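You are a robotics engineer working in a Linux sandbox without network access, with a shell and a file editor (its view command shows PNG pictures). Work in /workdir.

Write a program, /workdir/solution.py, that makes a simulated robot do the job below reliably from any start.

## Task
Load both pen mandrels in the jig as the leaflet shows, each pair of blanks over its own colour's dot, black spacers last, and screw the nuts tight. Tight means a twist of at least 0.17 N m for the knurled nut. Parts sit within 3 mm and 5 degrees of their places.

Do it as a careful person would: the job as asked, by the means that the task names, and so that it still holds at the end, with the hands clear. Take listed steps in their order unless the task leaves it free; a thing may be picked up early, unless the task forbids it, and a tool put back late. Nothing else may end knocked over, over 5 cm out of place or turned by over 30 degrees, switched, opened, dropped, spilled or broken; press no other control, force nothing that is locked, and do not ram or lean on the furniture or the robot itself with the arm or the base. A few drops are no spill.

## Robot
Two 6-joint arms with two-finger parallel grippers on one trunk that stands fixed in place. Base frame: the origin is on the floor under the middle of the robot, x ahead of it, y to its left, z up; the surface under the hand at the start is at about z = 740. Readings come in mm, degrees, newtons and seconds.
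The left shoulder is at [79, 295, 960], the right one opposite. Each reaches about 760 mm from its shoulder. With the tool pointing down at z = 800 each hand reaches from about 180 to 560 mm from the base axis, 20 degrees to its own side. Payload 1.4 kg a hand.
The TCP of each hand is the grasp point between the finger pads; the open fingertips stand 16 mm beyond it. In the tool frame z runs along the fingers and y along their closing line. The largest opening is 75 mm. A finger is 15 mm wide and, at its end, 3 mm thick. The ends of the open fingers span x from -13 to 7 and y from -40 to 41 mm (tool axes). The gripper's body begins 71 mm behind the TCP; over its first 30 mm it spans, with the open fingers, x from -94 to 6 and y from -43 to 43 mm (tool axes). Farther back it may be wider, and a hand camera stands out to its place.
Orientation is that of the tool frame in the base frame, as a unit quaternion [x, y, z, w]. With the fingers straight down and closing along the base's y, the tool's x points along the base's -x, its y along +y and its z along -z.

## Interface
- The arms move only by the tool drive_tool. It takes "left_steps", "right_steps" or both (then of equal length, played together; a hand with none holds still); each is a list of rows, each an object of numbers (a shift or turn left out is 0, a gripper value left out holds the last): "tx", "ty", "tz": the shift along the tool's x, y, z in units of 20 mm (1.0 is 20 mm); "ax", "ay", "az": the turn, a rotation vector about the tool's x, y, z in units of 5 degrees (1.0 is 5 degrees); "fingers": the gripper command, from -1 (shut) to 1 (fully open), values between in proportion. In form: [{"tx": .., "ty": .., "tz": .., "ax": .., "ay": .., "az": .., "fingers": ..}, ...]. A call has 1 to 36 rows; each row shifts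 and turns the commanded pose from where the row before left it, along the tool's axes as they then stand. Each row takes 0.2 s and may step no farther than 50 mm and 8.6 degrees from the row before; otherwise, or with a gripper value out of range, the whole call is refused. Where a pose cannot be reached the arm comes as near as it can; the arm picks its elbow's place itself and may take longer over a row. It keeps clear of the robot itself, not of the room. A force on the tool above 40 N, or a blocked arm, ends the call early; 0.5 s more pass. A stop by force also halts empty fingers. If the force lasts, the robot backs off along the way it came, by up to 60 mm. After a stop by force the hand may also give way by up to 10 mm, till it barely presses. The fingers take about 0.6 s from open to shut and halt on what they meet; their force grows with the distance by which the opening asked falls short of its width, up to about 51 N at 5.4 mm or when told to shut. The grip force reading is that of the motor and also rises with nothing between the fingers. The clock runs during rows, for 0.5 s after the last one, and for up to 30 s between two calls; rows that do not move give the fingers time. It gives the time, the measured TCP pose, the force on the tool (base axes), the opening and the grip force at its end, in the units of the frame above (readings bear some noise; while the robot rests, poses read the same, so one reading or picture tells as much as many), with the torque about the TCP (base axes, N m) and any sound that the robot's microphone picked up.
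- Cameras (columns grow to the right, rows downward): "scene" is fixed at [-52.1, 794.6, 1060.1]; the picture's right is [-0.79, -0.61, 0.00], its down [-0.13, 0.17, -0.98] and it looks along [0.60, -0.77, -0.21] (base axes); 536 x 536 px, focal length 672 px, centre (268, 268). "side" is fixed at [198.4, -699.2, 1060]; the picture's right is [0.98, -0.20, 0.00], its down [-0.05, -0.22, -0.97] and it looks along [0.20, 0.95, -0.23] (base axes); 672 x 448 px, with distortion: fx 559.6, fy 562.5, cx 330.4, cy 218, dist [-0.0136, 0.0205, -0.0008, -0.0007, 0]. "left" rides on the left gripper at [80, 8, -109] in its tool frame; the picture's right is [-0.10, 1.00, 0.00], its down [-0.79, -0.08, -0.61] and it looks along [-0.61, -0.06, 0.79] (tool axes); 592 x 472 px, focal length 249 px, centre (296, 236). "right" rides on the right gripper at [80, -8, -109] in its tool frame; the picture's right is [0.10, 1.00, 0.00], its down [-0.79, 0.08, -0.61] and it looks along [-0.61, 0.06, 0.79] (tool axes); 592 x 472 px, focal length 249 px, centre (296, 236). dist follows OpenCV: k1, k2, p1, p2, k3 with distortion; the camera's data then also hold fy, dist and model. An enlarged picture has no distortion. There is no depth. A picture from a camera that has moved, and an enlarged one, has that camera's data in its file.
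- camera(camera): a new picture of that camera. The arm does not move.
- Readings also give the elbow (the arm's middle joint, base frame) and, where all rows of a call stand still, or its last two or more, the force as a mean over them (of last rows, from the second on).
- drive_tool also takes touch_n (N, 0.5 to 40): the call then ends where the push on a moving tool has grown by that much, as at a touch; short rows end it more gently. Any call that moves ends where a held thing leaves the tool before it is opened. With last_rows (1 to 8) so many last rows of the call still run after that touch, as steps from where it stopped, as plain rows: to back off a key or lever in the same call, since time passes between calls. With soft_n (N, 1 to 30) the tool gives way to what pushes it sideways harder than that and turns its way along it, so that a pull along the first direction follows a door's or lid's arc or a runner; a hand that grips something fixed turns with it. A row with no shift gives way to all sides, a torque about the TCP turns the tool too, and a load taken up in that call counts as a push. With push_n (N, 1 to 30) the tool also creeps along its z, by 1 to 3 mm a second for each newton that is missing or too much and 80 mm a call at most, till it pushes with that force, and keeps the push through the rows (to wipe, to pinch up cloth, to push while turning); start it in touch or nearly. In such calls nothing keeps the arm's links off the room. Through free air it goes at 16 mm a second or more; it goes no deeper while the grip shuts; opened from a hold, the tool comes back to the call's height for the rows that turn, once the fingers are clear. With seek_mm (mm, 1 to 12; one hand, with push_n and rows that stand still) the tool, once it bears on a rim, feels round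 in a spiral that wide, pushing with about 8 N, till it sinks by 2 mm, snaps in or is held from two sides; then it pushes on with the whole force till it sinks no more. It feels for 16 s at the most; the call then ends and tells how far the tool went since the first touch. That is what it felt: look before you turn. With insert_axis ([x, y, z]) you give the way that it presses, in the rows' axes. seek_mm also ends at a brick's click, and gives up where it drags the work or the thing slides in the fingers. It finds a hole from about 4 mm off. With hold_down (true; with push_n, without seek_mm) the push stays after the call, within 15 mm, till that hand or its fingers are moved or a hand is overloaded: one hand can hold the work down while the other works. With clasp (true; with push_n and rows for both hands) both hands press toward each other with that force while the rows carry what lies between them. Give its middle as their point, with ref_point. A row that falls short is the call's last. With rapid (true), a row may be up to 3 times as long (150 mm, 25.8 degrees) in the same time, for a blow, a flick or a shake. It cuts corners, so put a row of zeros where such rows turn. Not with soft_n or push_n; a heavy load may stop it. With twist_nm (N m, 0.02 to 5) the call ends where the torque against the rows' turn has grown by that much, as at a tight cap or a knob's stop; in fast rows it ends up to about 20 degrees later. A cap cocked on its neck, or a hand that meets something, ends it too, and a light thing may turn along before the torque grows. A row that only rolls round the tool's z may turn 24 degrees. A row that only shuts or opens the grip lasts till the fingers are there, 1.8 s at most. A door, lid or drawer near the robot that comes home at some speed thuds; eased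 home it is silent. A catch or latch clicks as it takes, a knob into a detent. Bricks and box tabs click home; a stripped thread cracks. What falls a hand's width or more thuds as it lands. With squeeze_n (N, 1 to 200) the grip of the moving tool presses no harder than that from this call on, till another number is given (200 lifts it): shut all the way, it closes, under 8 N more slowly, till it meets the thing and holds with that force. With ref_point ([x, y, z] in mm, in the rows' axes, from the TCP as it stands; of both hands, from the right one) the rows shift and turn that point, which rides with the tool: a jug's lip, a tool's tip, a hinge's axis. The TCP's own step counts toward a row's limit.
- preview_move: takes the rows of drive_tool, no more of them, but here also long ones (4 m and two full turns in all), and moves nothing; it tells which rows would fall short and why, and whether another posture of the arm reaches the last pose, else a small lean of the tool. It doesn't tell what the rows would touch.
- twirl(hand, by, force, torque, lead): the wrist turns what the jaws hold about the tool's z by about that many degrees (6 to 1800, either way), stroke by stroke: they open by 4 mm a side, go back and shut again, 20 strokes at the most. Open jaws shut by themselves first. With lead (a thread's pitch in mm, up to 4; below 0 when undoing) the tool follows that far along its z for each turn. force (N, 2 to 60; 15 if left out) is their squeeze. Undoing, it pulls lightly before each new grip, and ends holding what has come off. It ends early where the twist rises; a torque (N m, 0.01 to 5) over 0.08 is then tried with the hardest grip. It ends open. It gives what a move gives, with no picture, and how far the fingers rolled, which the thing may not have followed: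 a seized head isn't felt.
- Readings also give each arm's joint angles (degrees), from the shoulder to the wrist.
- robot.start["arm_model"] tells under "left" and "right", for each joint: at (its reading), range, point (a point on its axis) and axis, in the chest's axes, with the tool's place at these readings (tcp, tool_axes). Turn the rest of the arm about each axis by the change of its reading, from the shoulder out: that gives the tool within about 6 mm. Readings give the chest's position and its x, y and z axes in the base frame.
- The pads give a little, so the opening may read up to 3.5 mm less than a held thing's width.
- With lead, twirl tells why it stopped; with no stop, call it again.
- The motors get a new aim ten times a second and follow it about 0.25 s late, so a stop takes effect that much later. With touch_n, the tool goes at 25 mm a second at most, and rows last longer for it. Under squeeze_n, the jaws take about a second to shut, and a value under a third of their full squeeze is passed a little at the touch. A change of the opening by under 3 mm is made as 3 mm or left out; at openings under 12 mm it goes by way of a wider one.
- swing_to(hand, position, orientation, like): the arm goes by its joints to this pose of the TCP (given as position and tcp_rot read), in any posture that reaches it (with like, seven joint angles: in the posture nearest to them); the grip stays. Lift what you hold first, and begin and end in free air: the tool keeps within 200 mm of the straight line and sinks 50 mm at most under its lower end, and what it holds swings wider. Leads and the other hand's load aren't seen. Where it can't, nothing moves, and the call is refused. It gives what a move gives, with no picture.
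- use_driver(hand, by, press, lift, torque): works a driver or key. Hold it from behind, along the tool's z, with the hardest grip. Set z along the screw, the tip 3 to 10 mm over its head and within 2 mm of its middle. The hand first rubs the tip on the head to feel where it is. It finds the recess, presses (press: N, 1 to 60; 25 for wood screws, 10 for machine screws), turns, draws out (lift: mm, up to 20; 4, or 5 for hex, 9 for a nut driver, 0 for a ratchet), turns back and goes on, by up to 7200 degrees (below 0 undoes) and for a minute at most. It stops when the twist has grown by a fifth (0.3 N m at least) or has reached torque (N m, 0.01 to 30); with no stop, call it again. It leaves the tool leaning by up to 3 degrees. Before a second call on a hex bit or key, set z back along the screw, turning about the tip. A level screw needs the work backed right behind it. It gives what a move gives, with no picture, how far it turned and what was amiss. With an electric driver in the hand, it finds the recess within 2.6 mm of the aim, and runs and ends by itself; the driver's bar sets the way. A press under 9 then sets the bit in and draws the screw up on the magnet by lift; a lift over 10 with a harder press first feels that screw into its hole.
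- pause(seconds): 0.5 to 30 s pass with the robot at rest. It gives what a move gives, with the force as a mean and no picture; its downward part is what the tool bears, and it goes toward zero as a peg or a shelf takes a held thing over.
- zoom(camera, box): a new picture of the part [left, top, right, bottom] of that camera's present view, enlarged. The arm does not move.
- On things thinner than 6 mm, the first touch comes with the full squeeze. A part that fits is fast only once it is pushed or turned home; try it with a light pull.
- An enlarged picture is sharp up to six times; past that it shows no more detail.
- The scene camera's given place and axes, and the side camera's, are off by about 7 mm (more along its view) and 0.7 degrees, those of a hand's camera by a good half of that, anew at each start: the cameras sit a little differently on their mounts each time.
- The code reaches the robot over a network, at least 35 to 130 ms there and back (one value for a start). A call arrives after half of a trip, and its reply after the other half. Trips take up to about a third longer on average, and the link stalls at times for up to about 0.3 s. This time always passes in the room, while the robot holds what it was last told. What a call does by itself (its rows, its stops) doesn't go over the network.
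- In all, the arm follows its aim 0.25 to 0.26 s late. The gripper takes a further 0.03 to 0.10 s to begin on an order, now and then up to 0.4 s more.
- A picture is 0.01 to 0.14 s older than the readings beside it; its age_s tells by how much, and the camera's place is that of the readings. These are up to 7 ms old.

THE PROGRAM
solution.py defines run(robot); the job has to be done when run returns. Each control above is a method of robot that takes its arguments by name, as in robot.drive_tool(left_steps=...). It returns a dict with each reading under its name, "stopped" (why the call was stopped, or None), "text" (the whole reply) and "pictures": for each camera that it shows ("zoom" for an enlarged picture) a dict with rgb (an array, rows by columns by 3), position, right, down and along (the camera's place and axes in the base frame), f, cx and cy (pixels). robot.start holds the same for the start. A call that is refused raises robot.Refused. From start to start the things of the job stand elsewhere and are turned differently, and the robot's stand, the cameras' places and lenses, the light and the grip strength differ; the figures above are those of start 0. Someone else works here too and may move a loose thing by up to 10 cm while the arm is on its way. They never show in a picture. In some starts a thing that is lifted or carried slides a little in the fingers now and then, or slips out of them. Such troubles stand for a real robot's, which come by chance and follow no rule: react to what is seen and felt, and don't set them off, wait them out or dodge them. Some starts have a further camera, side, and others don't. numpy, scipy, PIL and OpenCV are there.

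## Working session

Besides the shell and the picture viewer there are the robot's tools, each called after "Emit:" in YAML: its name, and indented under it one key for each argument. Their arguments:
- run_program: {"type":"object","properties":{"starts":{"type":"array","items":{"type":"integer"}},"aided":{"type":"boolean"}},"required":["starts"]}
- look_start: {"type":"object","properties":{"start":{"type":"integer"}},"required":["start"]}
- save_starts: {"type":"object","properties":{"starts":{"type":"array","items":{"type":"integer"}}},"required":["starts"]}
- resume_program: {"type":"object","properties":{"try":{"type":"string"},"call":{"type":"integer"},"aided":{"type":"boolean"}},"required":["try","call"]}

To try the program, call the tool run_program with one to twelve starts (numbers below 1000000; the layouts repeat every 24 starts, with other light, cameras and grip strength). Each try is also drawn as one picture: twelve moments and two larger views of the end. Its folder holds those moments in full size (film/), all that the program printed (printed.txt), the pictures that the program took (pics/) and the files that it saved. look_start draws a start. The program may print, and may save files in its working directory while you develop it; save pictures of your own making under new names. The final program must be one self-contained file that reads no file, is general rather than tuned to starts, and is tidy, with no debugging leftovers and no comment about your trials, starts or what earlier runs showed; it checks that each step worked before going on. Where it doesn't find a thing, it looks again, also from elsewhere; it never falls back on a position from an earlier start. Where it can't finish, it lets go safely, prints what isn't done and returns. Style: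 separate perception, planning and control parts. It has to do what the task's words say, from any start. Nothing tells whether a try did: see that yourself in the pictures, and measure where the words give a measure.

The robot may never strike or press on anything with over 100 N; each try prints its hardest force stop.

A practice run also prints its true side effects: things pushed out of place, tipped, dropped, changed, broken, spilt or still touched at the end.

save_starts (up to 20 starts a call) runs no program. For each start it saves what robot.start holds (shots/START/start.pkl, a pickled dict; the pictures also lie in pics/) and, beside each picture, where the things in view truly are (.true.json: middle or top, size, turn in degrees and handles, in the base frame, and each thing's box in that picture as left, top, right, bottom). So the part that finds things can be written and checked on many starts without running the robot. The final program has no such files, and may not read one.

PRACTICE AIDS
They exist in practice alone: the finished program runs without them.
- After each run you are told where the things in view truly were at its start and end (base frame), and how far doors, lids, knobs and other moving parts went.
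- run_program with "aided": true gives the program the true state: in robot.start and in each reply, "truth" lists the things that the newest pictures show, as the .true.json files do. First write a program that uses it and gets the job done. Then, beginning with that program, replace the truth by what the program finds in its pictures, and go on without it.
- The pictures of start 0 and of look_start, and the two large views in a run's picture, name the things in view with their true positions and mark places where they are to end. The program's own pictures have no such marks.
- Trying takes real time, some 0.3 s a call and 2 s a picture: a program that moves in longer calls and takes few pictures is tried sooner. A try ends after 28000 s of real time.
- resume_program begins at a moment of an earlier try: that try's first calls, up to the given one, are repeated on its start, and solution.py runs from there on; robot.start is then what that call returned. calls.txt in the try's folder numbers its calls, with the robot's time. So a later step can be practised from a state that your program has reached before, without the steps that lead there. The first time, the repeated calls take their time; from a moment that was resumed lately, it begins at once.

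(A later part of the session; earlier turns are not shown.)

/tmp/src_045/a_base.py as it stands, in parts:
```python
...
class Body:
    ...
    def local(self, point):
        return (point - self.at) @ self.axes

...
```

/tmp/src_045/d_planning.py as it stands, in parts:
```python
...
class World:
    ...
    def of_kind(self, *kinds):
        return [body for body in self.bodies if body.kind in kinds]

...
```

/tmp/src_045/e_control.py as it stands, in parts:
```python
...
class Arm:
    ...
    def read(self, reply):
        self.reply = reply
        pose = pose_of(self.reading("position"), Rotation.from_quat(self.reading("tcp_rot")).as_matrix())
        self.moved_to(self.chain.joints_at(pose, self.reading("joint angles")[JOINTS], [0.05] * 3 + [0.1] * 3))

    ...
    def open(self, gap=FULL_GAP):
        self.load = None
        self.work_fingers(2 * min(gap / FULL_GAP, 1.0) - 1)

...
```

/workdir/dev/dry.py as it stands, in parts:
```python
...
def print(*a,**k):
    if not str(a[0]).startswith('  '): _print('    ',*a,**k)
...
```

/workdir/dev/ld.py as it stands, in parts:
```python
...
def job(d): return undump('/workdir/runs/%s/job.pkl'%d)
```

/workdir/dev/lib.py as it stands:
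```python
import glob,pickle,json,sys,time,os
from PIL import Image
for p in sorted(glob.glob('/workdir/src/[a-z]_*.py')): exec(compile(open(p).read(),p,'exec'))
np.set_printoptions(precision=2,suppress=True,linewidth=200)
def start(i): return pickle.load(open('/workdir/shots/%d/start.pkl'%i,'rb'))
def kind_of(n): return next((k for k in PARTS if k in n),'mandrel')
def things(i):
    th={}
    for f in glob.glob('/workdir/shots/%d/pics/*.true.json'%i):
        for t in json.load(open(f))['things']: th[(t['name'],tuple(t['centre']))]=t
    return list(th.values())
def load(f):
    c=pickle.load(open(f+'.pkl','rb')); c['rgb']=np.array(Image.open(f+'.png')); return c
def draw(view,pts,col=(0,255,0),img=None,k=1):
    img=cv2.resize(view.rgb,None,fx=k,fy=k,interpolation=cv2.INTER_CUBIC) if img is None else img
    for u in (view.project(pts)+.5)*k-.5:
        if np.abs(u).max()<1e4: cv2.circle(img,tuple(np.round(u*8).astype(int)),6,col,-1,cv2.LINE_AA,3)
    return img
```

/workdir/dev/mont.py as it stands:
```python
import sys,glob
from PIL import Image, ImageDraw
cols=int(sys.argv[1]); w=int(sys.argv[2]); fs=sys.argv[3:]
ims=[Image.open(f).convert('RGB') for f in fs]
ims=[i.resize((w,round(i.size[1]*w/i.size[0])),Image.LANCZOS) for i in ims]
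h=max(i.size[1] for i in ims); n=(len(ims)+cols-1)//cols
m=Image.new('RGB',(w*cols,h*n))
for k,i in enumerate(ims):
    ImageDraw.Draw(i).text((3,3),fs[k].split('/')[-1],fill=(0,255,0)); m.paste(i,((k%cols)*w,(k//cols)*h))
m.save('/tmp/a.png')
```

```bash
cd /workdir; cat dev/x_full.py | head -120; grep -n -E '^ *(78[3-9]|79[0-2]) ' runs/045_start61/readings.txt | cut -c1-260; echo; grep -n -E '^ *(41[3-9]|42[0-2]) ' runs/045_start64/readings.txt | cut -c1-260
```

```text
VERBOSE[0]=0
_print=print
def print(*a,**k):
    with open('detail.txt','a') as f: _print(*a,file=f,**k)
    if str(a[0]).startswith(('calls','Traceback','The job','Both')) or 'Error' in str(a[0]): _print(*a,**k)
_take,_screw,_step,_review=Job.take,Worker.screw_down,Job.step,Survey.review
def take(s,T):
    r=T.arm.robot; print('  >',T.body.kind,T.body.at[:2].round(),T.arm.side[0],'tilt',T.grip.tilt,'lean',T.grip.lean,'askew',T.grip.askew,'az',T.taking,T.leaving,'cost %.1f'%T.cost,T.goal.at[:2] if isinstance(T.goal,Body) else T.goal and T.goal.colour,'call',r.n,'see',SEEN[0],'t %.0f'%r.t); _take(s,T)
def screw_down(s,*a):
    r=s.arm.robot; print('  > screw',s.arm.side[0],a[1].tilt,a[2],'call',r.n,'see',SEEN[0],'t %.0f'%r.t); _screw(s,*a)
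SETB=[0]
def step(s):
    try: _step(s)
    except (Trouble,Hopeless):
        SETB[0]+=1; r=s.arms[0].robot; print('   !%d'%SETB[0],' '.join(f.name for f in traceback.extract_tb(__import__('sys').exc_info()[2])[2:]),'call',r.n,'see',SEEN[0],'gap',[a.gap for a in s.arms]); snap(r,'setback%d'%SETB[0]); raise
NSHOT=[0]; _strays=Survey.strays
def strays(s,arm,shot,lost):
    NSHOT[0]+=1; r=_strays(s,arm,shot,lost); append(shot,'review%d.pkl'%SETB[0]); return r
Survey.strays=strays
def review(s,*a):
    NSHOT[0]=0
    try: _review(s,*a)
    finally:
        print('   review',NSHOT[0],[(b.kind,b.middle.round(),bool(b.lying),round(b.yaw),round(float(b.score),2)) for b in s.world.bodies[-1:]],s.world.missing())
Job.take,Worker.screw_down,Job.step,Survey.review=take,screw_down,step,review
_run=run
def run(robot):
    robot=Counter(robot); J=[]; init=Job.__init__; t=time.time()
    def keep(s,*a): J.append(s); init(s,*a)
    Job.__init__=keep
    try: _run(robot)
    except Exception: print(traceback.format_exc()[-900:])
    snap(robot,'end')
    dump(J[0],'job.pkl'); dump([l for l in LOG if l[0]!='see'],'log.pkl')
    print('calls',robot.n,'setbacks',SETB[0],'t %.0f'%robot.t,'real %.0f'%(time.time()-t),[len(s.bodies) for s in J[0].world.stacks],[s.tight for s in J[0].world.stacks])
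503:783 1344.2 drive l n7  p[267.7  11.9 793. ] F[-1. -0. -2.] T[-0.07 -0.06  0.  ] gap 22.3 g 29  
504:785 1345.2 swing l n0  p[267.4  12.2 792.7] F[-0.  0. -3.] T[-0.03 -0.02  0.03] gap 22.3 g 29  
505:786 1351.6 drive l n36  p[388.3  44.7 944.9] F[ 0. -1. -1.] T[-0.05 -0.01 -0.07] gap 0.0 g 16 stopped in row 27 (left hand): the held thing left the tool; the commanded pose is now the measured one {'heard': 'thud', 'stopped in row 27 (left hand)': 'the he
506:787 1352.4 swing l n0  p[387.8  44.2 944.6] F[-0. -0. -1.] T[ 0.   -0.01 -0.03] gap 0.0 g 17  {'heard': 'thud'}
507:789 1353.9 drive l n2  p[387.9  44.3 944.6] F[-0.  0.  0.] T[-0.03  0.01  0.  ] gap 11.9 g 0  
508:790 1356.3 drive l n9  p[346.1  46.2 967.3] F[ 2. -1.  1.] T[-0.01  0.01 -0.03] gap 11.9 g 0  
509:791 1362.9 drive l n29  p[ 349.9   92.1 1043.9] F[-4.  0. -2.] T[ 0.01 -0.09  0.05] gap 11.9 g 0  

247:413 648.1 drive l n9  p[472.9 191.2 835.4] F[-1.  1. -2.] T[ 0.   -0.08  0.04] gap 18.7 g 22  
248:415 649.0 swing l n0  p[472.9 191.2 835.5] F[-0.  0. -2.] T[ 0.01 -0.04  0.05] gap 18.7 g 21  
249:416 652.5 drive l n36  p[428.9 149.8 952.4] F[-0.  1. -2.] T[ 0.   -0.07  0.02] gap 0.0 g 16 stopped in row 14 (left hand): the held thing left the tool; the commanded pose is now the measured one {'heard': 'thud', 'stopped in row 14 (left hand)': 'the hel
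250:417 653.3 swing l n0  p[428.6 150.6 951.9] F[-0.  0.  1.] T[-0.02  0.01 -0.01] gap 0.0 g 16  {'heard': 'thud, thud, thud'}
251:419 654.7 drive l n2  p[428.7 150.6 951.9] F[-0. -0. -2.] T[ 0.02 -0.02  0.02] gap 12.0 g 0  
252:420 657.1 drive l n9  p[ 428.7  150.7 1004.3] F[ 1. -0. -1.] T[-0.01 -0.06  0.02] gap 12.0 g 0  
253:421 663.2 drive l n27  p[ 427.5  203.4 1044.3] F[-4. -0. -2.] T[ 0.05 -0.07 -0.02] gap 12.0 g 0  
```

```bash
cd /workdir; cat dev/hooks.py; cat dev/ld.py
```

```text
import pickle, os, time, io, glob, traceback, json
from PIL import Image
np.set_printoptions(precision=2,suppress=True,linewidth=200)
class Counter:
    def __init__(s,robot): s.__dict__.update(robot=robot,n=0,start=robot.start,Refused=robot.Refused,t=robot.start['time_s'],truth=robot.start.get('truth'),last=robot.start)
    def __getattr__(s,k):
        f=getattr(s.robot,k)
        def g(*a,**kw):
            s.n+=1; r=f(*a,**kw); s.t=r.get('time_s',s.t)
            if 'left_position' in r:
                s.last=r; h='left' if 'left_steps' in kw or kw.get('hand')=='left' else 'right'; rows=kw.get(h+'_steps',())
                if k!='camera': open('readings.txt','a').write('%d %.1f %s %s n%d %s p%s F%s T%s gap %.1f g %.0f %s %s\n'%(s.n,s.t,k[:5],h[0],len(rows),{a:b for a,b in kw.items() if a in('rapid','twist_nm','squeeze_n','touch_n','soft_n','push_n')} or '',np.round(r[h+'_position'],1),np.round(r[h+'_wrist_force'],0),np.round(r[h+'_torque'],2),r[h+'_finger_gap'],r[h+'_gripper_force'],r.get('stopped') or '',{a:b for a,b in r.items() if not a.startswith(('left','right','chest')) and a not in('text','pictures','time_s','stopped','truth')} or ''))
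            if any('out of reach' in q for q in r) or 'short' in r.get('text',''): open('readings.txt','a').write('TEXT '+r['text'][:900].replace('\n',' | ')+'\n')
            if r.get('truth'): s.truth=r['truth']
            return r
        return g
NAMES=('Fix','Body','View','Shot','Chain','World','Arm','Survey','Job','Transfer','Grip','Stack','Worker','Lookout')
class P(pickle.Pickler):
    def persistent_id(s,o):
        if type(o).__name__=='Counter': return 'robot'
        if type(o).__name__=='function' and o.__name__ in globals(): return o.__name__
        if isinstance(o,type) and o.__name__ in NAMES : return o.__name__
    def reducer_override(s,o):
        if type(o).__name__ in NAMES and not isinstance(o,type):
            import copyreg
            d={k:v for k,v in o.__dict__.items() if k!='edges'}
            if 'rgb' in d: d['rgb']=cv2.imencode('.png',d['rgb'])[1].tobytes()
            return copyreg._reconstructor,(type(o),object,None),d
        return NotImplemented
def dump(o,name):
    with open(name,'wb') as f: P(f).dump(o)
def append(o,name):
    with open(name,'ab') as f: P(f).dump(o)
def each(name):
    with open(name,'rb') as f:
        while f.peek(1):
            o=undump(f)
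            if isinstance(o,list): yield from o
            else: yield o
def undump(name,robot=None):
    class U(pickle.Unpickler):
        def persistent_load(s,k): return robot if k=='robot' else globals()[k]
    def setstate(s,d):
        s.__dict__.update(d)
        if isinstance(s.rgb,bytes): s.rgb=cv2.imdecode(np.frombuffer(s.rgb,np.uint8),-1)
    View.__setstate__=setstate
    return U(open(name,'rb') if isinstance(name,str) else name).load()
VERBOSE=[1]; LOG=[]; SEEN=[0]
def _wrap():
    global locate,find_pinched
    g,t,l,fp=Arm.glide,Arm.tap,locate,find_pinched
    def glide(s,way,*a,**k):
        b=s.joints; g(s,way,*a,**k); LOG.append(('glide',s.side,b,np.array(way),s.aim,s.joints,s.chain.loads(s.joints),s.load.kind if s.load else None,s.bias(s.joints)))
    def tap(s,w):
        b=s.joints; st=s.stiction.copy(); t(s,w); LOG.append(('tap',s.side,b,w,st,s.joints,s.chain.loads(b),s.load.kind if s.load else None,s.bias(s.joints)))
    def loc(body,view,*a,**k): return show(l(body,view,*a,**k),body,view,a,k)
    def pin(body,p,h,view,*a): return show(fp(body,p,h,view,*a),body,view,(p,h,*a),{'pinched':1})
    def show(f,body,view,a,k):
        if os.getcwd().count('/runs/') or os.path.exists('pics'):
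            img=view.rgb.copy()
            for u in view.project(contour(f,view.eye,3)[0]):
                if np.abs(u).max()<1e4: cv2.circle(img,tuple(np.round(u*8).astype(int)),6,(0,255,0),-1,cv2.LINE_AA,3)
            img=np.ascontiguousarray(img[::-1,::-1]); cv2.putText(img,'%s %.2f'%(f.kind,f.score),(5,460),0,.7,(255,0,0),2)
            if VERBOSE[0]: print('  see',SEEN[0]+1,f.kind,f.middle-body.middle,turn_of(f.axes@body.axes.T).round(1),'%.2f'%f.score)
            SEEN[0]+=1; Image.fromarray(img).save('see_%03d.jpg'%SEEN[0],quality=88); v=copy(view); v.forget(); append(('see',SEEN[0],body,f,v,a,k),'sees.pkl')
        return f
    Arm.glide,Arm.tap,locate,find_pinched=glide,tap,loc,pin
_wrap()
def snap(robot,name,cam='scene',box=None):
    p=(robot.zoom(camera=cam,box=box)['pictures']['zoom'] if box else robot.camera(camera=cam)['pictures'][cam]); Image.fromarray(np.asarray(p['rgb'])).save(name+'.png')
def resumed(robot,path):
    """state saved by an earlier try"""
    robot=Counter(robot); return robot,undump('/workdir/runs/'+path,robot)
def draw(view,pts,col=(0,255,0),img=None,k=1):
    img=cv2.resize(view.rgb,None,fx=k,fy=k,interpolation=cv2.INTER_CUBIC) if img is None else img
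    for u in (view.project(pts)+.5)*k-.5:
        if np.abs(u).max()<1e4: cv2.circle(img,tuple(np.round(u*8).astype(int)),6,col,-1,cv2.LINE_AA,3)
    return img
exec(open('/workdir/dev/lib.py').read()); _l=locate,find_pinched; exec(open('/workdir/dev/hooks.py').read()); locate,find_pinched=_l
def job(d): return undump('/workdir/runs/%s/job.pkl'%d)
```

```bash
cd /workdir; grep -H "held thing left" runs/0[34]*_start*/readings.txt | grep -v TEXT | sed -E 's/readings.txt://; s/F\[.*stopped in row ([0-9]+) \((left|right) hand\): the held thing left the tool; the commanded pose is now the measured one/row \1/; s/.stopped in row.*//' | cut -c1-150 | head -80; cat dev/lib.py | head -40
```

```text
runs/036_start11/804 1565.8 drive r n36  p[585.9 -64.1 840.6] row 8 {
runs/036_start14/233 445.6 drive l n35  p[ 498.3  110.9 1085.7] row 29 {'heard': 'thud', 
runs/036_start7/968 1751.0 drive r n35  p[313.3   7.8 820.6] row 29 {
runs/040_start14/111 261.3 drive r n7  p[434.1 -88.3 777.7] row 6 {
runs/041_start45/1340 2132.6 drive l n36  p[380.9 -51.5 908.9] row 15 {
runs/041_start45/1588 2679.1 drive r n36  p[326.1  16.  822.3] row 6 {
runs/045_start61/417 764.0 drive r n32  p[367.9 -15.1 966.9] row 14 {'heard': 'thud', 
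runs/045_start61/786 1351.6 drive l n36  p[388.3  44.7 944.9] row 27 {'heard': 'thud', 
runs/045_start63/592 957.1 drive r n27  p[ 505.6  -83.3 1037.6] row 16 {'heard': 'thud', 
runs/045_start64/272 451.4 drive l n28  p[ 526.1    6.4 1021.4] row 20 {
runs/045_start64/416 652.5 drive l n36  p[428.9 149.8 952.4] row 14 {'heard': 'thud', 
runs/045_start65/564 928.4 drive r n7  p[366.9 -67.  801.1] row 6 {
import glob,pickle,json,sys,time,os
from PIL import Image
for p in sorted(glob.glob('/workdir/src/[a-z]_*.py')): exec(compile(open(p).read(),p,'exec'))
np.set_printoptions(precision=2,suppress=True,linewidth=200)
def start(i): return pickle.load(open('/workdir/shots/%d/start.pkl'%i,'rb'))
def kind_of(n): return next((k for k in PARTS if k in n),'mandrel')
def things(i):
    th={}
    for f in glob.glob('/workdir/shots/%d/pics/*.true.json'%i):
        for t in json.load(open(f))['things']: th[(t['name'],tuple(t['centre']))]=t
    return list(th.values())
def load(f):
    c=pickle.load(open(f+'.pkl','rb')); c['rgb']=np.array(Image.open(f+'.png')); return c
def draw(view,pts,col=(0,255,0),img=None,k=1):
    img=cv2.resize(view.rgb,None,fx=k,fy=k,interpolation=cv2.INTER_CUBIC) if img is None else img
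    for u in (view.project(pts)+.5)*k-.5:
        if np.abs(u).max()<1e4: cv2.circle(img,tuple(np.round(u*8).astype(int)),6,col,-1,cv2.LINE_AA,3)
    return img
```

```bash
cd /workdir; python3 dev/mont.py 2 536 runs/045_start61/setback3.png runs/045_start64/setback1.png 2>&1 | tail -1; grep -B3 -A3 -E 'Trying|^   !' runs/045_start61/detail.txt | cut -c1-200 | tail -60; grep -B3 -A3 -E 'Trying|^   !' runs/045_start64/detail.txt | cut -c1-200 | tail -40
```

```text
   load [ 0.5 -0.2 -0. ] [-0.1  0.1  0.9] 0.72
   stand [ 3.6 -0.1 -0.2]
  > steel [ 352. -141.] r tilt 45 lean 0.0 askew 0.0 az 100.0 40.0 cost 4.9 yellow call 241 see 50 t 450
   !1 take take take come_from_above look call 249 see 51 gap [20.3, 25.5]
Setback: the steel is not seen where it should be.
   review 2 [('steel', array([ 443., -175.,  746.]), False, 0, 0.75)] []
  > steel [ 443. -175.] r tilt 45 lean 0.0 askew 0.0 az 20.0 40.0 cost 4.9 yellow call 270 see 106 t 503
--
  > brass [361. -46.] r tilt 45 lean 0.0 askew 0.0 az 40.0 40.0 cost 4.9 yellow call 394 see 143 t 724
   pick [ 1.53 -0.08  1.61]
   load [ 0.4 -0.1  0.3] [ 0.  -0.  -0.1] 0.58
   !2 deliver thread_part engage carry travel follow glide glide drive send call 418 see 151 gap [32.8, 0.0]
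Setback: the right arm was stopped: stopped in row 14 (right hand): the held thing left the tool; the commanded pose is now the measured one.
   review 2 [('brass', array([385.,  56., 746.]), False, 0, 0.88)] []
  > brass [296.  46.] l tilt 45 lean 0.0 askew 0.0 az 310.0 320.0 cost 4.9 yellow call 438 see 164 t 790
--
   lowered 102 of 106 [-1.3 -1.  -0.7]
   seated 0.68 [ 0.77  0.99 -0.33] yaw -30
  > purple [292. 240.] l tilt 30 lean 0.0 askew 0.0 az 270.0 0.0 cost 7.6 purple call 523 see 187 t 922
   !3 take take take come_from_above settle tap tap drive send call 533 see 189 gap [30.2, 11.9]
Setback: the left arm was stopped: out of reach.
   review 2 [('purple', array([293., 240., 765.]), False, 49, 0.98)] []
  > purple [293. 240.] l tilt 30 lean 0.0 askew 0.0 az 0.0 0.0 cost 7.9 purple call 544 see 203 t 953
   !4 take take take come_from_above settle tap tap drive send call 554 see 205 gap [31.0, 11.9]
Setback: the left arm was stopped: out of reach.
   review 2 [('purple', array([293., 240., 765.]), False, 49, 0.99)] []
  > yellow [470. 208.] l tilt 43 lean 0.0 askew 0.0 az 270.0 0.0 cost 7.9 yellow call 565 see 219 t 995
--
  > nut [273.   0.] l tilt 45 lean 0.0 askew 0.0 az 300.0 30.0 cost 4.9 purple call 774 see 286 t 1327
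   pick [-0.44 -1.22 -0.36]
   load [ 0.  -0.4 -0.2] [-0.  -0.  -0.1] 0.66
   !5 deliver start_nut engage carry travel follow glide glide drive send call 787 see 289 gap [0.0, 29.0]
Setback: the left arm was stopped: stopped in row 27 (left hand): the held thing left the tool; the commanded pose is now the measured one.
   review 32 [('spacer', array([446., 103., 966.]), False, 0, 0.7)] ['nut']
   !6 review review call 939 see 502 gap [11.9, 29.0]
The job is not done: a thing is not found again (nut).
The purple side still lacks: nut.
The yellow side still lacks: nut.
   lowered 110 of 166 [ 0.  -0.9 -0. ]
   seated 0.58 [0.66 0.82 0.47] yaw -0
  > steel [ 383. -150.] l tilt 45 lean 0.0 askew 0.0 az 310.0 330.0 cost 5.3 yellow call 226 see 57 t 372
   !1 take take take come_from_above look call 230 see 58 gap [24.3, 75.0]
Setback: the steel is not seen where it should be.
   review 2 [('steel', array([391., -91., 746.]), False, 0, 0.85)] []
  > steel [391. -91.] l tilt 45 lean 0.0 askew 0.0 az 330.0 330.0 cost 5.1 yellow call 250 see 98 t 407
   pick [-0.52  0.87 -1.51]
   load [ 0.4 -0.5 -0.6] [ 0.   0.  -0.1] 0.67
   !2 deliver thread_part engage carry travel follow glide glide drive send call 273 see 102 gap [0.0, 75.0]
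Setback: the left arm was stopped: stopped in row 20 (left hand): the held thing left the tool; the commanded pose is now the measured one.
   review 3 [('steel', array([403.,  70., 746.]), False, 0, 0.77)] []
  > steel [403.  70.] l tilt 45 lean 0.0 askew 0.0 az 310.0 330.0 cost 5.7 yellow call 310 see 189 t 494
--
  > yellow [472. 205.] l tilt 48 lean 0.0 askew 0.0 az 0.0 0.0 cost 6.0 yellow call 400 see 213 t 630
   pick [0.41 0.56 0.19]
   load [ 0.3 -0.3 -0.2] [-0.   0.2 -0.1] 0.94
   !3 deliver thread_part engage carry travel follow glide glide drive send call 417 see 217 gap [0.0, 75.0]
Setback: the left arm was stopped: stopped in row 14 (left hand): the held thing left the tool; the commanded pose is now the measured one.
   review 32 [('purple', array([537., 167., 861.]), False, 1, 0.96)] ['yellow']
   !4 review review call 571 see 462 gap [12.0, 75.0]
The job is not done: a thing is not found again (yellow).
The purple side still lacks: brass, blank, steel, spacer, nut.
The yellow side still lacks: blank, brass, blank, steel, spacer, nut.
```

```bash
cd /workdir; cat > /tmp/t.py <<'E'
exec(open('/workdir/dev/ld.py').read())
for d,p in (('045_start61',[388.3,44.7,944.9]),('045_start61',[367.9,-15.1,966.9]),('045_start64',[428.9,149.8,952.4]),('045_start64',[526.1,6.4,1021.4]),('045_start63',[505.6,-83.3,1037.6])):
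    J=job(d); w=J.world; rack=w.of_kind('rack')[0]
    print(d,'jig',w.jig.at.round(),round(w.jig.yaw),'local',w.jig.local(np.array(p)).round(),'rack local',rack.local(np.array(p)).round(), [(c[0][:2,3].round(),round(c[2])) for c in w.clutter])
E
python3 /tmp/t.py; python3 dev/mont.py 2 536 runs/045_start61/setback5.png runs/045_start64/setback3.png
```

```text
045_start61 jig [446.  48. 740.] 0 local [-58.  -3. 205.] rack local [ 89. 253. 205.] [(array([346., 516.]), 87), (array([358., 504.]), 85), (array([370., 492.]), 85), (array([378., 468.]), 83), (array([350., 544.]), 74), (array([370., 444.]), 72), (array([358., 568.]), 64), (array([ 450., -644.]), 60), (array([358., 592.]), 57), (array([358., 608.]), 56), (array([ 422., -660.]), 44), (array([ 314., -664.]), 40), (array([ 478., -664.]), 40), (array([ 438., -612.]), 40)]
045_start61 jig [446.  48. 740.] 0 local [-78. -63. 227.] rack local [109. 313. 227.] [(array([346., 516.]), 87), (array([358., 504.]), 85), (array([370., 492.]), 85), (array([378., 468.]), 83), (array([350., 544.]), 74), (array([370., 444.]), 72), (array([358., 568.]), 64), (array([ 450., -644.]), 60), (array([358., 592.]), 57), (array([358., 608.]), 56), (array([ 422., -660.]), 44), (array([ 314., -664.]), 40), (array([ 478., -664.]), 40), (array([ 438., -612.]), 40)]
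045_start64 jig [537. 112. 740.] 1 local [-107.   40.  212.] rack local [141. 208. 212.] [(array([ 458., -596.]), 108), (array([ 482., -608.]), 96), (array([ 462., -564.]), 93), (array([446., 564.]), 90), (array([ 426., -600.]), 90), (array([458., 540.]), 90), (array([434., 580.]), 89), (array([ 506., -620.]), 84), (array([450., 516.]), 79), (array([ 454., -528.]), 70), (array([442., 620.]), 62), (array([ 450., -504.]), 61), (array([ 446., -488.]), 59), (array([450., 640.]), 55)]
045_start64 jig [537. 112. 740.] 1 local [ -14. -105.  281.] rack local [ 50. 355. 281.] [(array([ 458., -596.]), 108), (array([ 482., -608.]), 96), (array([ 462., -564.]), 93), (array([446., 564.]), 90), (array([ 426., -600.]), 90), (array([458., 540.]), 90), (array([434., 580.]), 89), (array([ 506., -620.]), 84), (array([450., 516.]), 79), (array([ 454., -528.]), 70), (array([442., 620.]), 62), (array([ 450., -504.]), 61), (array([ 446., -488.]), 59), (array([450., 640.]), 55)]
045_start63 jig [434.  -2. 740.] 0 local [ 72. -81. 297.] rack local [-36. 332. 298.] [(array([342., 460.]), 98), (array([350., 444.]), 95), (array([354., 428.]), 94), (array([350., 404.]), 84), (array([366., 488.]), 76), (array([390., 408.]), 66), (array([ 510., -644.]), 60), (array([ 534., -652.]), 52), (array([ 486., -652.]), 50), (array([422., 412.]), 50), (array([306., 636.]), 49), (array([510., 584.]), 46), (array([ 530., -616.]), 40), (array([526., 600.]), 40)]
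```

View /tmp/a.png

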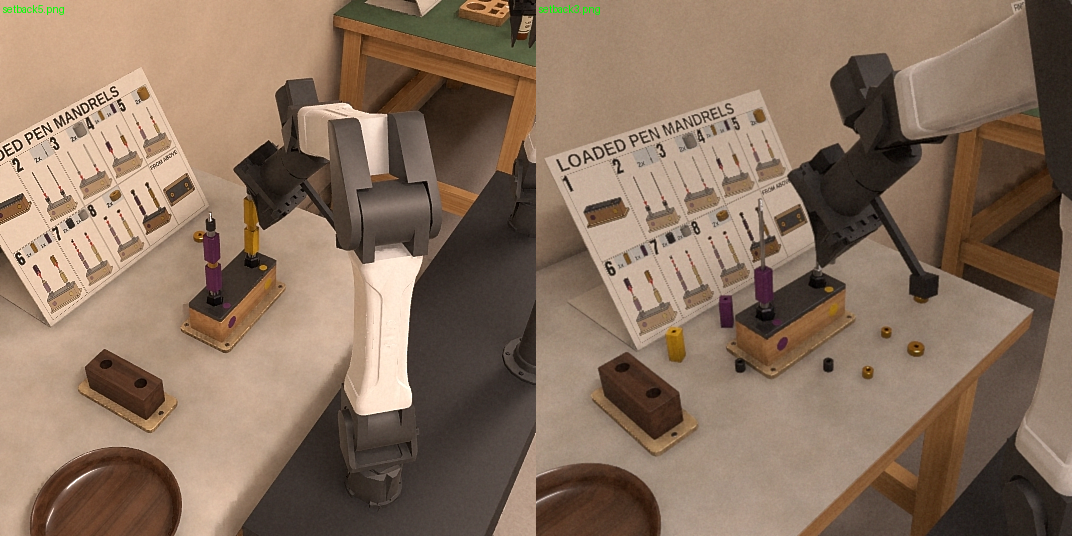

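```bash
cd /workdir; grep -h -B3 -A1 "^TEXT" runs/045_start61/readings.txt runs/045_start66/readings.txt | cut -c1-900
```

```text
177 372.1 drive l n6  p[440.2   0.6 857.9] F[-3.  3.  5.] T[ 0.19  0.2  -0.07] gap 5.5 g 51  
179 374.8 drive l n9  p[441.    4.  853.1] F[-2.  2.  3.] T[0.2  0.26 0.13] gap 5.5 g 51  
181 376.6 drive l n2  p[440.6   3.7 852.9] F[-0. -0.  1.] T[-0.01  0.01 -0.01] gap 20.6 g 0  
TEXT time_s: 376.6 | left_position: [440.6, 3.7, 852.9] | left_tcp_rot: [0.374, 0.747, -0.266, 0.481] | left_wrist_force: [-0.3, -0.2, 1.0] | left_mean force: [-0.1, 0.09, 0.19] | left_torque: [-0.01, 0.01, -0.01] | left_finger_gap: 20.6 | left_gripper_force: 0.0 | left_joint angles: [31.0, 27.3, 0.0, 130.4, -42.5, 67.6, -7.9] | left_elbow: [180.9, 227.0, 1195.1] | left hand out of reach, approached as far as the arm can: row 1 (row 1: the arm can't take that pose from this posture; short by 0.0 mm and 3.0 degrees) | right_position: [206.1, -548.9, 1063.1] | right_tcp_rot: [0.519, 0.836, -0.095, 0.154] | right_wrist_force: [0.3, -0.1, -0.2] | right_mean force: [0.26, -0.26, -0.41] | right_torque: [-0.01, -0.05, 0.03] | right_finger_gap: 25.5 | right_gripper_force: 0.0 | right_joint angles: [-59.4, -3.2, 0.0, 88.5, 74.0, 91.5, 4.1] | right_elbow: [63.0, -304.9, 1223.9] | left joints allow
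182 377.4 swing l n0  p[440.6   3.8 852.9] F[-1.  1. -0.] T[-0.02  0.02  0.  ] gap 20.6 g 0  
--
529 933.0 drive l n9  p[283.4 245.5 776.2] F[ 1. -1.  2.] T[0.02 0.08 0.05] gap 30.2 g 0  
531 934.6 drive l n4 {'rapid': True} p[290.8 243.6 781.4] F[-0.  1.  1.] T[-0.02  0.    0.02] gap 30.2 g 0  
532 935.6 drive l n4 {'rapid': True} p[279.9 246.6 775.6] F[1. 0. 1.] T[-0.03 -0.06 -0.05] gap 30.2 g 0  
TEXT time_s: 935.6 | left_position: [279.9, 246.6, 775.6] | left_tcp_rot: [0.354, 0.903, -0.101, 0.222] | left_wrist_force: [0.8, 0.3, 0.6] | left_torque: [-0.03, -0.06, -0.05] | left_finger_gap: 30.2 | left_gripper_force: 0.1 | left_joint angles: [6.9, 2.4, 0.0, 158.8, -3.9, 72.8, -32.4] | left_elbow: [91.0, 296.0, 1224.0] | left hand out of reach, approached as far as the arm can: row 2 (row 2: the arm would meet the robot's body; short by 17.0 mm and 3.0 degrees) | right_position: [204.6, -552.1, 1058.0] | right_tcp_rot: [0.509, 0.844, -0.096, 0.14] | right_wrist_force: [-1.3, 0.1, -0.5] | right_torque: [-0.02, -0.02, 0.01] | right_finger_gap: 11.9 | right_gripper_force: 0.0 | right_joint angles: [-59.4, -1.9, 0.0, 88.3, 74.2, 92.0, 2.5] | right_elbow: [65.9, -309.9, 1223.9] | left joints allow a turn about the tool's z of: [80.0, 0.0] | chest position: [0.1, 0.1, 960.0] | chest axes:
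533 936.5 swing l n0  p[279.4 246.8 775.2] F[ 0. -0. -0.] T[ 0.01  0.01 -0.02] gap 30.2 g 0  
--
550 971.6 drive l n9  p[284.9 241.  777.9] F[1. 0. 2.] T[-0.03  0.04  0.  ] gap 31.0 g 0  
552 973.2 drive l n4 {'rapid': True} p[288.5 239.2 780.8] F[-0. -0. -0.] T[ 0.    0.03 -0.02] gap 31.0 g 0  
553 974.2 drive l n4 {'rapid': True} p[282.3 242.7 777.2] F[1. 1. 1.] T[-0.02 -0.03  0.  ] gap 31.0 g 0  
TEXT time_s: 974.2 | left_position: [282.3, 242.7, 777.2] | left_tcp_rot: [-0.399, 0.882, 0.118, 0.221] | left_wrist_force: [0.8, 0.9, 1.3] | left_torque: [-0.02, -0.03, 0.0] | left_finger_gap: 31.0 | left_gripper_force: 0.0 | left_joint angles: [25.0, 9.0, 0.0, 148.5, 15.6, 118.2, 71.9] | left_elbow: [115.1, 273.8, 1221.0] | left hand out of reach, approached as far as the arm can: row 2 (row 2: the arm would meet the robot's body; short by 14.0 mm and 2.0 degrees) | right_position: [204.5, -552.1, 1057.9] | right_tcp_rot: [0.509, 0.844, -0.096, 0.139] | right_wrist_force: [-0.3, 0.3, 0.9] | right_torque: [-0.01, -0.02, 0.0] | right_finger_gap: 11.9 | right_gripper_force: 0.0 | right_joint angles: [-59.4, -1.8, 0.0, 88.2, 74.3, 92.0, 2.4] | right_elbow: [65.9, -309.9, 1223.9] | left joints allow a turn about the tool's z of: [0.0, -40.0] | chest position: [0.1, 0.1, 960.0] | chest axes:
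554 975.1 swing l n0  p[282.2 242.7 777. ] F[ 1.  1. -1.] T[ 0.   -0.02  0.01] gap 31.0 g 0  
--
907 1370.8 drive l n6  p[ 220.5 -231.6  782.7] F[-0.  2.  1.] T[ 0.03 -0.04 -0.06] gap 26.6 g 0  
909 1372.4 drive l n4 {'rapid': True} p[ 221.7 -234.8  786.7] F[-0.  2.  0.] T[ 0.03 -0.01  0.03] gap 26.6 g 0  
910 1373.4 drive l n4 {'rapid': True} p[ 213.2 -229.4  776.9] F[1. 2. 6.] T[ 0.02 -0.05  0.03] gap 26.8 g 0  
TEXT time_s: 1373.4 | left_position: [213.2, -229.4, 776.9] | left_tcp_rot: [0.651, 0.631, -0.309, 0.286] | left_wrist_force: [0.6, 2.4, 5.9] | left_torque: [0.02, -0.05, 0.03] | left_finger_gap: 26.8 | left_gripper_force: 0.4 | left_joint angles: [69.7, 48.2, 0.0, 97.3, -12.9, 72.3, -14.3] | left_elbow: [134.9, 97.0, 1136.1] | left hand out of reach, approached as far as the arm can: row 2 (row 2: the arm would meet the robot's body; short by 5.0 mm and 1.0 degrees) | right_position: [206.0, -554.0, 1055.6] | right_tcp_rot: [0.492, 0.854, -0.08, 0.145] | right_wrist_force: [-0.2, 1.4, -2.2] | right_torque: [-0.03, -0.01, -0.06] | right_finger_gap: 32.8 | right_gripper_force: 0.1 | right_joint angles: [-60.4, -1.2, 0.0, 88.1, 74.0, 89.5, -0.4] | right_elbow: [66.9, -311.9, 1223.9] | left joints allow a turn about the tool's z of: [0.0, -30.0] | chest position: [-0.1, 0.0, 959.9] | chest 
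911 1374.2 swing l n0  p[ 215.1 -229.4  777.9] F[-1.  3.  2.] T[ 0.01 -0.07  0.02] gap 26.6 g 0  
```

```bash
cd /workdir; grep -B6 -A6 -E 'Trying|^   !' runs/045_start62/detail.txt | cut -c1-200; echo ======; grep -B6 -A4 -E 'Trying|^   !' runs/045_start67/detail.txt | cut -c1-200
```

```text
  > brass [667.  60.] l tilt 45 lean 10 askew 0.0 az 290.0 310.0 cost 18.8 [ 390. -100.] call 74 see 0 t 178
   pick [-0.32 -0.93  0.05]
   !1 take take take close_on call 91 see 4 gap [0.0, 75.0]
Setback: the fingers did not close on the brass as they should.
   review 2 [('brass', array([670.,  60., 746.]), False, 0, 0.9)] []
  > brass [670.  60.] l tilt 45 lean 20 askew 0.0 az 290.0 310.0 cost 21.0 [ 390. -100.] call 103 see 19 t 232
   pick [-0.43 -0.33 -0.55]
   load [-0.1 -3.3 -1.2] [-4.4  7.4 -0.3] 0.73
   load [ 0.3 -0.4 -0.2] [-0. -0.  0.] 0.81
--
   engage -0.4 [ -0.36   0.56 -10.32] [ 0.1  0.1 -0. ]
   seated 0.71 [-0.32  0.77  0.22] yaw 10
  > screw r 60 90.0 call 1079 see 271 t 1908
   stroke 0 -123 24.2 0.00 over spacer 5.0
   stroke 1 -123 22.8 0.00 over spacer 4.7
   stroke 2 -124 23.8 0.00 over spacer 4.3
   !2 screw_down screw_down swing call 1105 see 274 gap [45.5, 24.0]
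Setback: the right arm can't swing round the nut.
  > screw r 60 90.0 call 1108 see 274 t 1984
   stroke 0 -123 24.5 0.00 over spacer 4.0
   stroke 1 -123 23.0 0.00 over spacer 3.6
   stroke 2 -124 23.2 0.00 over spacer 3.3
   stroke 3 -123 24.2 0.00 over spacer 2.9
======
  > mandrel [535. 256.] l tilt 62 lean 0.0 askew 0.0 az 160.0 340.0 cost 5.3 purple call 72 see 0 t 173
   load [ 0.9 -0.1  0.1] [ 0.3  0.3 -2.5] 0.79
   load [ 0.2 -0.3 -0. ] [-0.1  0.2  1.2] 0.78
   load [-0.1  0.1 -0. ] [ 0.1  0.1 -0.2] 0.81
   load [ 0.1 -0.2 -0. ] [-0.1 -0.1  0.5] 0.81
   load [ 0.1 -0.  -0. ] [ 0.  -0.   1.3] 0.78
Trying again: the mandrel has slid through the fingers.
   !1 deliver raise_mandrel look_at_load find_held_mandrel call 99 see 12 gap [5.5, 75.1]
Setback: the mandrel has slid through the fingers.
   load [-14.5   4.4   2. ] [ 0.8  3.  -5.5] 0.74
   load [ 0.4 -0.2 -0.3] [-0.1 -0.2  0.1] 0.74
   lower 0 -0.1 [469.6 139.9 739.9] [ 0. -0.  1.]
--
   load [-0.2  0.9  0.1] [ 0.1 -0.2  1.6] 0.81
   load [-3.3  2.9  0.1] [ 1.1  1.5 -2.1] 0.80
   load [ 0.9 -0.7 -0.1] [ 0.  -0.3  0.8] 0.78
   load [-3.1  2.5  0.3] [ 0.4  0.8 -0.2] 0.76
   stand [-2.1  1.2  1. ]
  > steel [436.  20.] l tilt 45 lean 0.0 askew 0.0 az 320.0 330.0 cost 5.0 purple call 219 see 58 t 367
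   !2 take take take come_from_above look call 223 see 59 gap [24.4, 75.1]
Setback: the steel is not seen where it should be.
   review 3 [('steel', array([367.,  80., 746.]), False, 0, 0.81)] []
  > steel [367.  80.] l tilt 45 lean 0.0 askew 0.0 az 320.0 330.0 cost 5.0 purple call 250 see 138 t 405
   pick [0.5  0.39 0.42]
--
   pick [-0.58  0.29 -2.03]
   load [ 0.2 -0.1 -0.1] [-0.  0. -0.] 0.67
   load [ 0.5 -0.4 -0.1] [-0. -0. -0.] 0.66
   engage -0.4 [ 0.35 -0.87 -8.06] [ 2.8 -0.6 -0.5]
   apart 0.4
   lowered 40 of 44 [-0.5 -0.1 -1.5]
   !3 deliver thread_part see_seated call 676 see 254 gap [26.6, 32.9]
Setback: the steel is not seen on the rod.
   seated 0.59 [ 0.31 -0.31  0.43] yaw -30
  > steel [ 404. -269.] r tilt 45 lean 0.0 askew 0.0 az 0.0 30.0 cost 5.2 yellow call 682 see 255 t 1100
   pick [0.78 1.34 0.93]
```

```bash
cd /workdir; python3 dev/mont.py 3 480 runs/045_start67/see_25{0,1,2,3,4,5}.jpg; sed -n '/^66[6-9] /,/^683 /p' runs/045_start67/readings.txt | cut -c1-150
```

```text
667 1083.5 drive l n5  p[536.4  57.4 974.6] F[-1.  0.  1.] T[0.01 0.05 0.01] gap 11.8 g 22  
668 1084.7 drive l n2  p[537.   57.3 974.9] F[-1. -0.  2.] T[0.   0.06 0.01] gap 26.6 g 0  
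669 1086.9 drive l n8  p[500.5  79.6 978.4] F[ 3. -2.  2.] T[0.01 0.07 0.05] gap 26.6 g 0  
671 1088.0 swing l n0  p[499.2  80.1 977.2] F[ 3. -2.  1.] T[0.04 0.05 0.05] gap 26.6 g 0  
672 1089.8 drive l n6  p[501.9 107.7 981.6] F[ 3. -2.  1.] T[0.05 0.   0.03] gap 26.6 g 0  
674 1090.8 swing l n0  p[500.6 108.3 979.4] F[ 3. -1.  0.] T[0.04 0.05 0.09] gap 26.6 g 0  
675 1092.8 drive l n7  p[474.1  66.2 979.1] F[ 3. -1.  1.] T[ 0.04  0.02 -0.08] gap 26.6 g 0  
678 1094.4 drive l n2  p[474.1  66.3 979. ] F[ 2. -1.  1.] T[0.02 0.   0.  ] gap 38.9 g 0  
679 1096.8 drive l n9  p[ 434.7   89.1 1000.8] F[ 2. -2.  1.] T[ 0.   -0.06 -0.02] gap 38.9 g 0  
680 1097.6 swing l n0  p[434.   90.5 999.9] F[ 2. -1.  0.] T[ 0.02 -0.02 -0.01] gap 38.9 g 0  
681 1100.0 drive l n9  p[498.1  81.1 966.1] F[-2.  0. -0.] T[0.02 0.   0.05] gap 38.9 g 0  
683 1101.2 swing l n0  p[498.1  80.9 966.3] F[-2.  1. -1.] T[0.01 0.03 0.06] gap 38.9 g 0  
```

View /tmp/a.png

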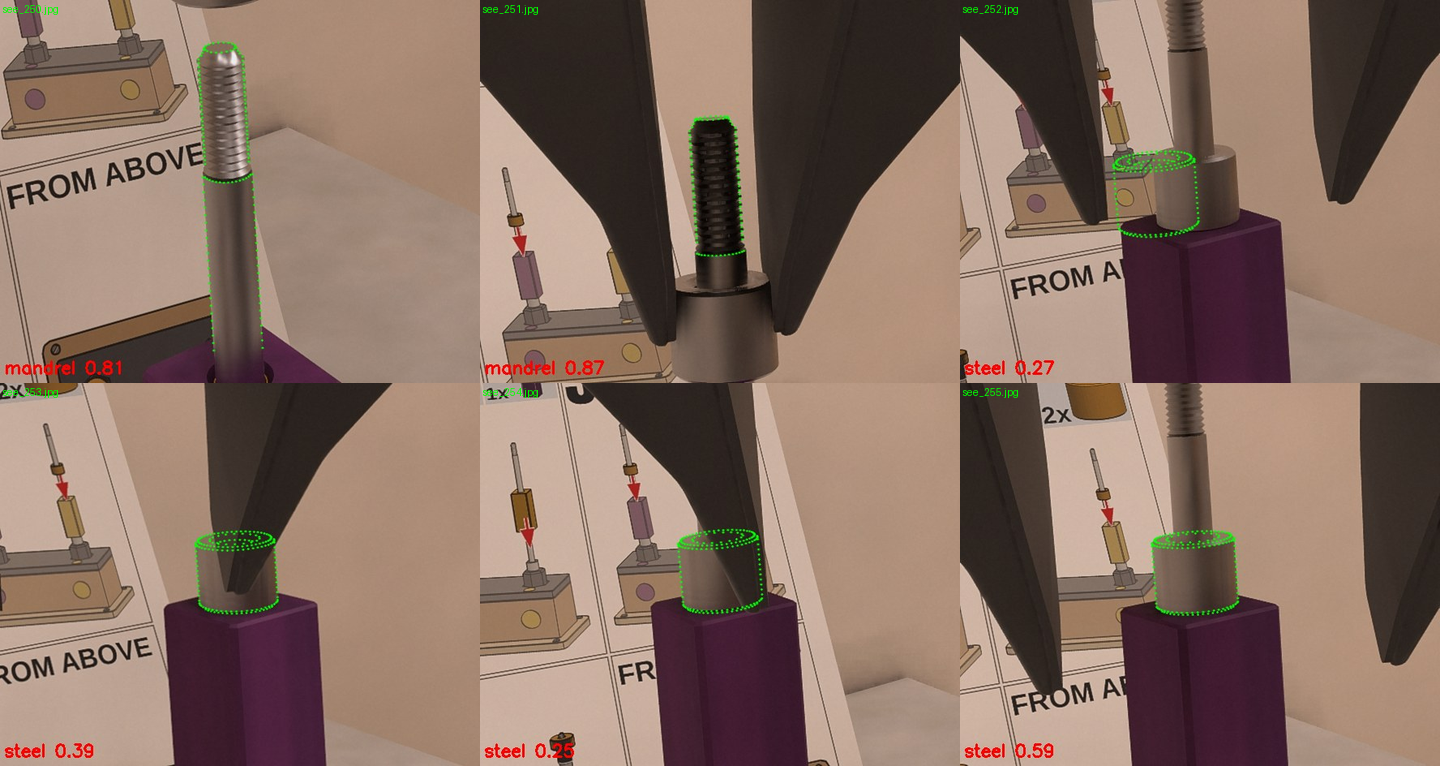

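```bash
cd /workdir; cat dev/dry.py; cat dev/dryall.sh; cat dev/sub.py; cat dev/build.py
```

```text
"""kinematic dry run of the whole job"""
exec(open('/workdir/dev/ev_plan.py').read().split("if __name__")[0])
import traceback
_print=print
def print(*a,**k):
    if not str(a[0]).startswith('  '): _print('    ',*a,**k)
MIN=[]
def glide(s,way,rest=2,**o):
    way=np.array(way); 
    if not o.get('twist_nm') is None:
        s.turns+=abs(difference(s.chain.pose(way[-1]),s.pose)[5])
    s.joints=way[-1]+RNG.normal(0,.08,6); s.t+=.2*(len(way)+rest)+.6; s.n+=1
    if o.get('twist_nm') and s.turns>2100: s.turns=0; raise Stopped('twist')
def tap(s,w): s.joints=s.joints+w; s.t+=1.4; s.n+=1
def aopen(s,gap=75): s.load=None; s._gap=gap; s.n+=1; s.t+=1
def ashut(s,f): s._gap=s.width; s.n+=1; s.t+=1.5
Arm.glide,Arm.tap,Arm.open,Arm.shut,Arm.resync=glide,tap,aopen,ashut,lambda s:None
Arm.gap=property(lambda s:s._gap); Arm._gap=75; Arm.t=Arm.n=Arm.turns=0; Arm.width=25
_close=Worker.close_on
def close_on(s,b,g): s.arm.width=width_of(b); _close(s,b,g)
def look(s,body,*a,**k):
    s.arm.n+=1; p=contour(body,s.arm.frame.eye)[0]
    if s.arm.frame.shows(p).mean()<.6: print('out of view',body.kind,body.pivot,'%.2f'%s.arm.frame.shows(p).mean(),traceback.extract_stack()[-2].name)
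    return Fix(replace(body,score=.9),unit(body.middle-s.arm.frame.eye),1.0)
def fhm(s,sunk):
    s.arm.n+=1; return replace(s.arm.held,score=.9)
Worker.find_held_mandrel=fhm
Worker.close_on,Worker.look,Worker.wrench=close_on,look,lambda s,*a:.3
_outl=outlooks
def outlooks(arm,world,tool,place):
    r=_outl(arm,world,tool,place)
    if len(r)<2: print('outlooks',len(r))
    return r
def srun(s):
    for a in s.arms: a.rise()
def review(s,*a): raise SystemExit('review')
Survey.run=srun
def step(s):
  try: _step(s)
  except Trouble:
    print(''.join(l for l in traceback.format_exc().splitlines(True) if ' in ' in l and 'File' in l)[-420:].replace('  File "/workdir/src/','').replace('\n',' ')); s.bad=True
    raise
_step=Job.step; Job.step=step; Survey.review=lambda s,*a:None
if __name__=='__main__':
  for st in map(int,sys.argv[1:]) if sys.argv[1:] else range(24):
    RNG=np.random.default_rng(st); t=time.time(); J=Job(Fake(start(st))); W=world_of(st); J.world.__dict__.update(W.__dict__); J.MOST_SETBACKS=3
    try: J.work(); J.finish()
    except Hopeless as e: print('FAILED',e)
    _print(st,[len(s.bodies) for s in J.world.stacks],[s.tight for s in J.world.stacks],'calls',sum(a.n for a in J.arms),'t %.0f'%sum(a.t for a in J.arms),'%.0fs'%(time.time()-t),flush=True)
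#!/bin/bash
cd /workdir; (timeout 570 python3 dev/dry.py 0 1 2 3 4 5 6 7 8 9 10 11 > /tmp/d1.txt 2>&1 & timeout 570 python3 dev/dry.py 12 13 14 15 16 17 18 19 20 21 22 23 > /tmp/d2.txt 2>&1; wait); cat /tmp/d1.txt /tmp/d2.txt | sed 's/\[8, 8\] \[True, True\]/ok/' | cut -c1-250 | awk '/ ok /{printf "%s(%s) ",$1,$6;next}{print}'
import glob
def sub(key,a,b,n=1):
    path=glob.glob('/workdir/src/%s_*.py'%key)[0] if len(key)==1 else key
    s=open(path).read(); assert a in s,(path,a); open(path,'w').write(s.replace(a,b,n))
def between(key,a,b,new):
    path=glob.glob('/workdir/src/%s_*.py'%key)[0] if len(key)==1 else key
    s=open(path).read(); i=s.index(a); j=s.index(b,i) if b else len(s); open(path,'w').write(s[:i]+new+s[j:])
import sys,glob
parts=sorted(glob.glob('/workdir/src/[a-z]_*.py'))
s='\n'.join(open(p).read().rstrip('\n')+'\n' for p in parts)
for extra in sys.argv[1:]:
    s+='\n\n'+open('/workdir/dev/%s.py'%extra).read()
open('/workdir/solution.py','w').write(s)
compile(s,'solution.py','exec'); print(len(s.splitlines()),'lines')
```

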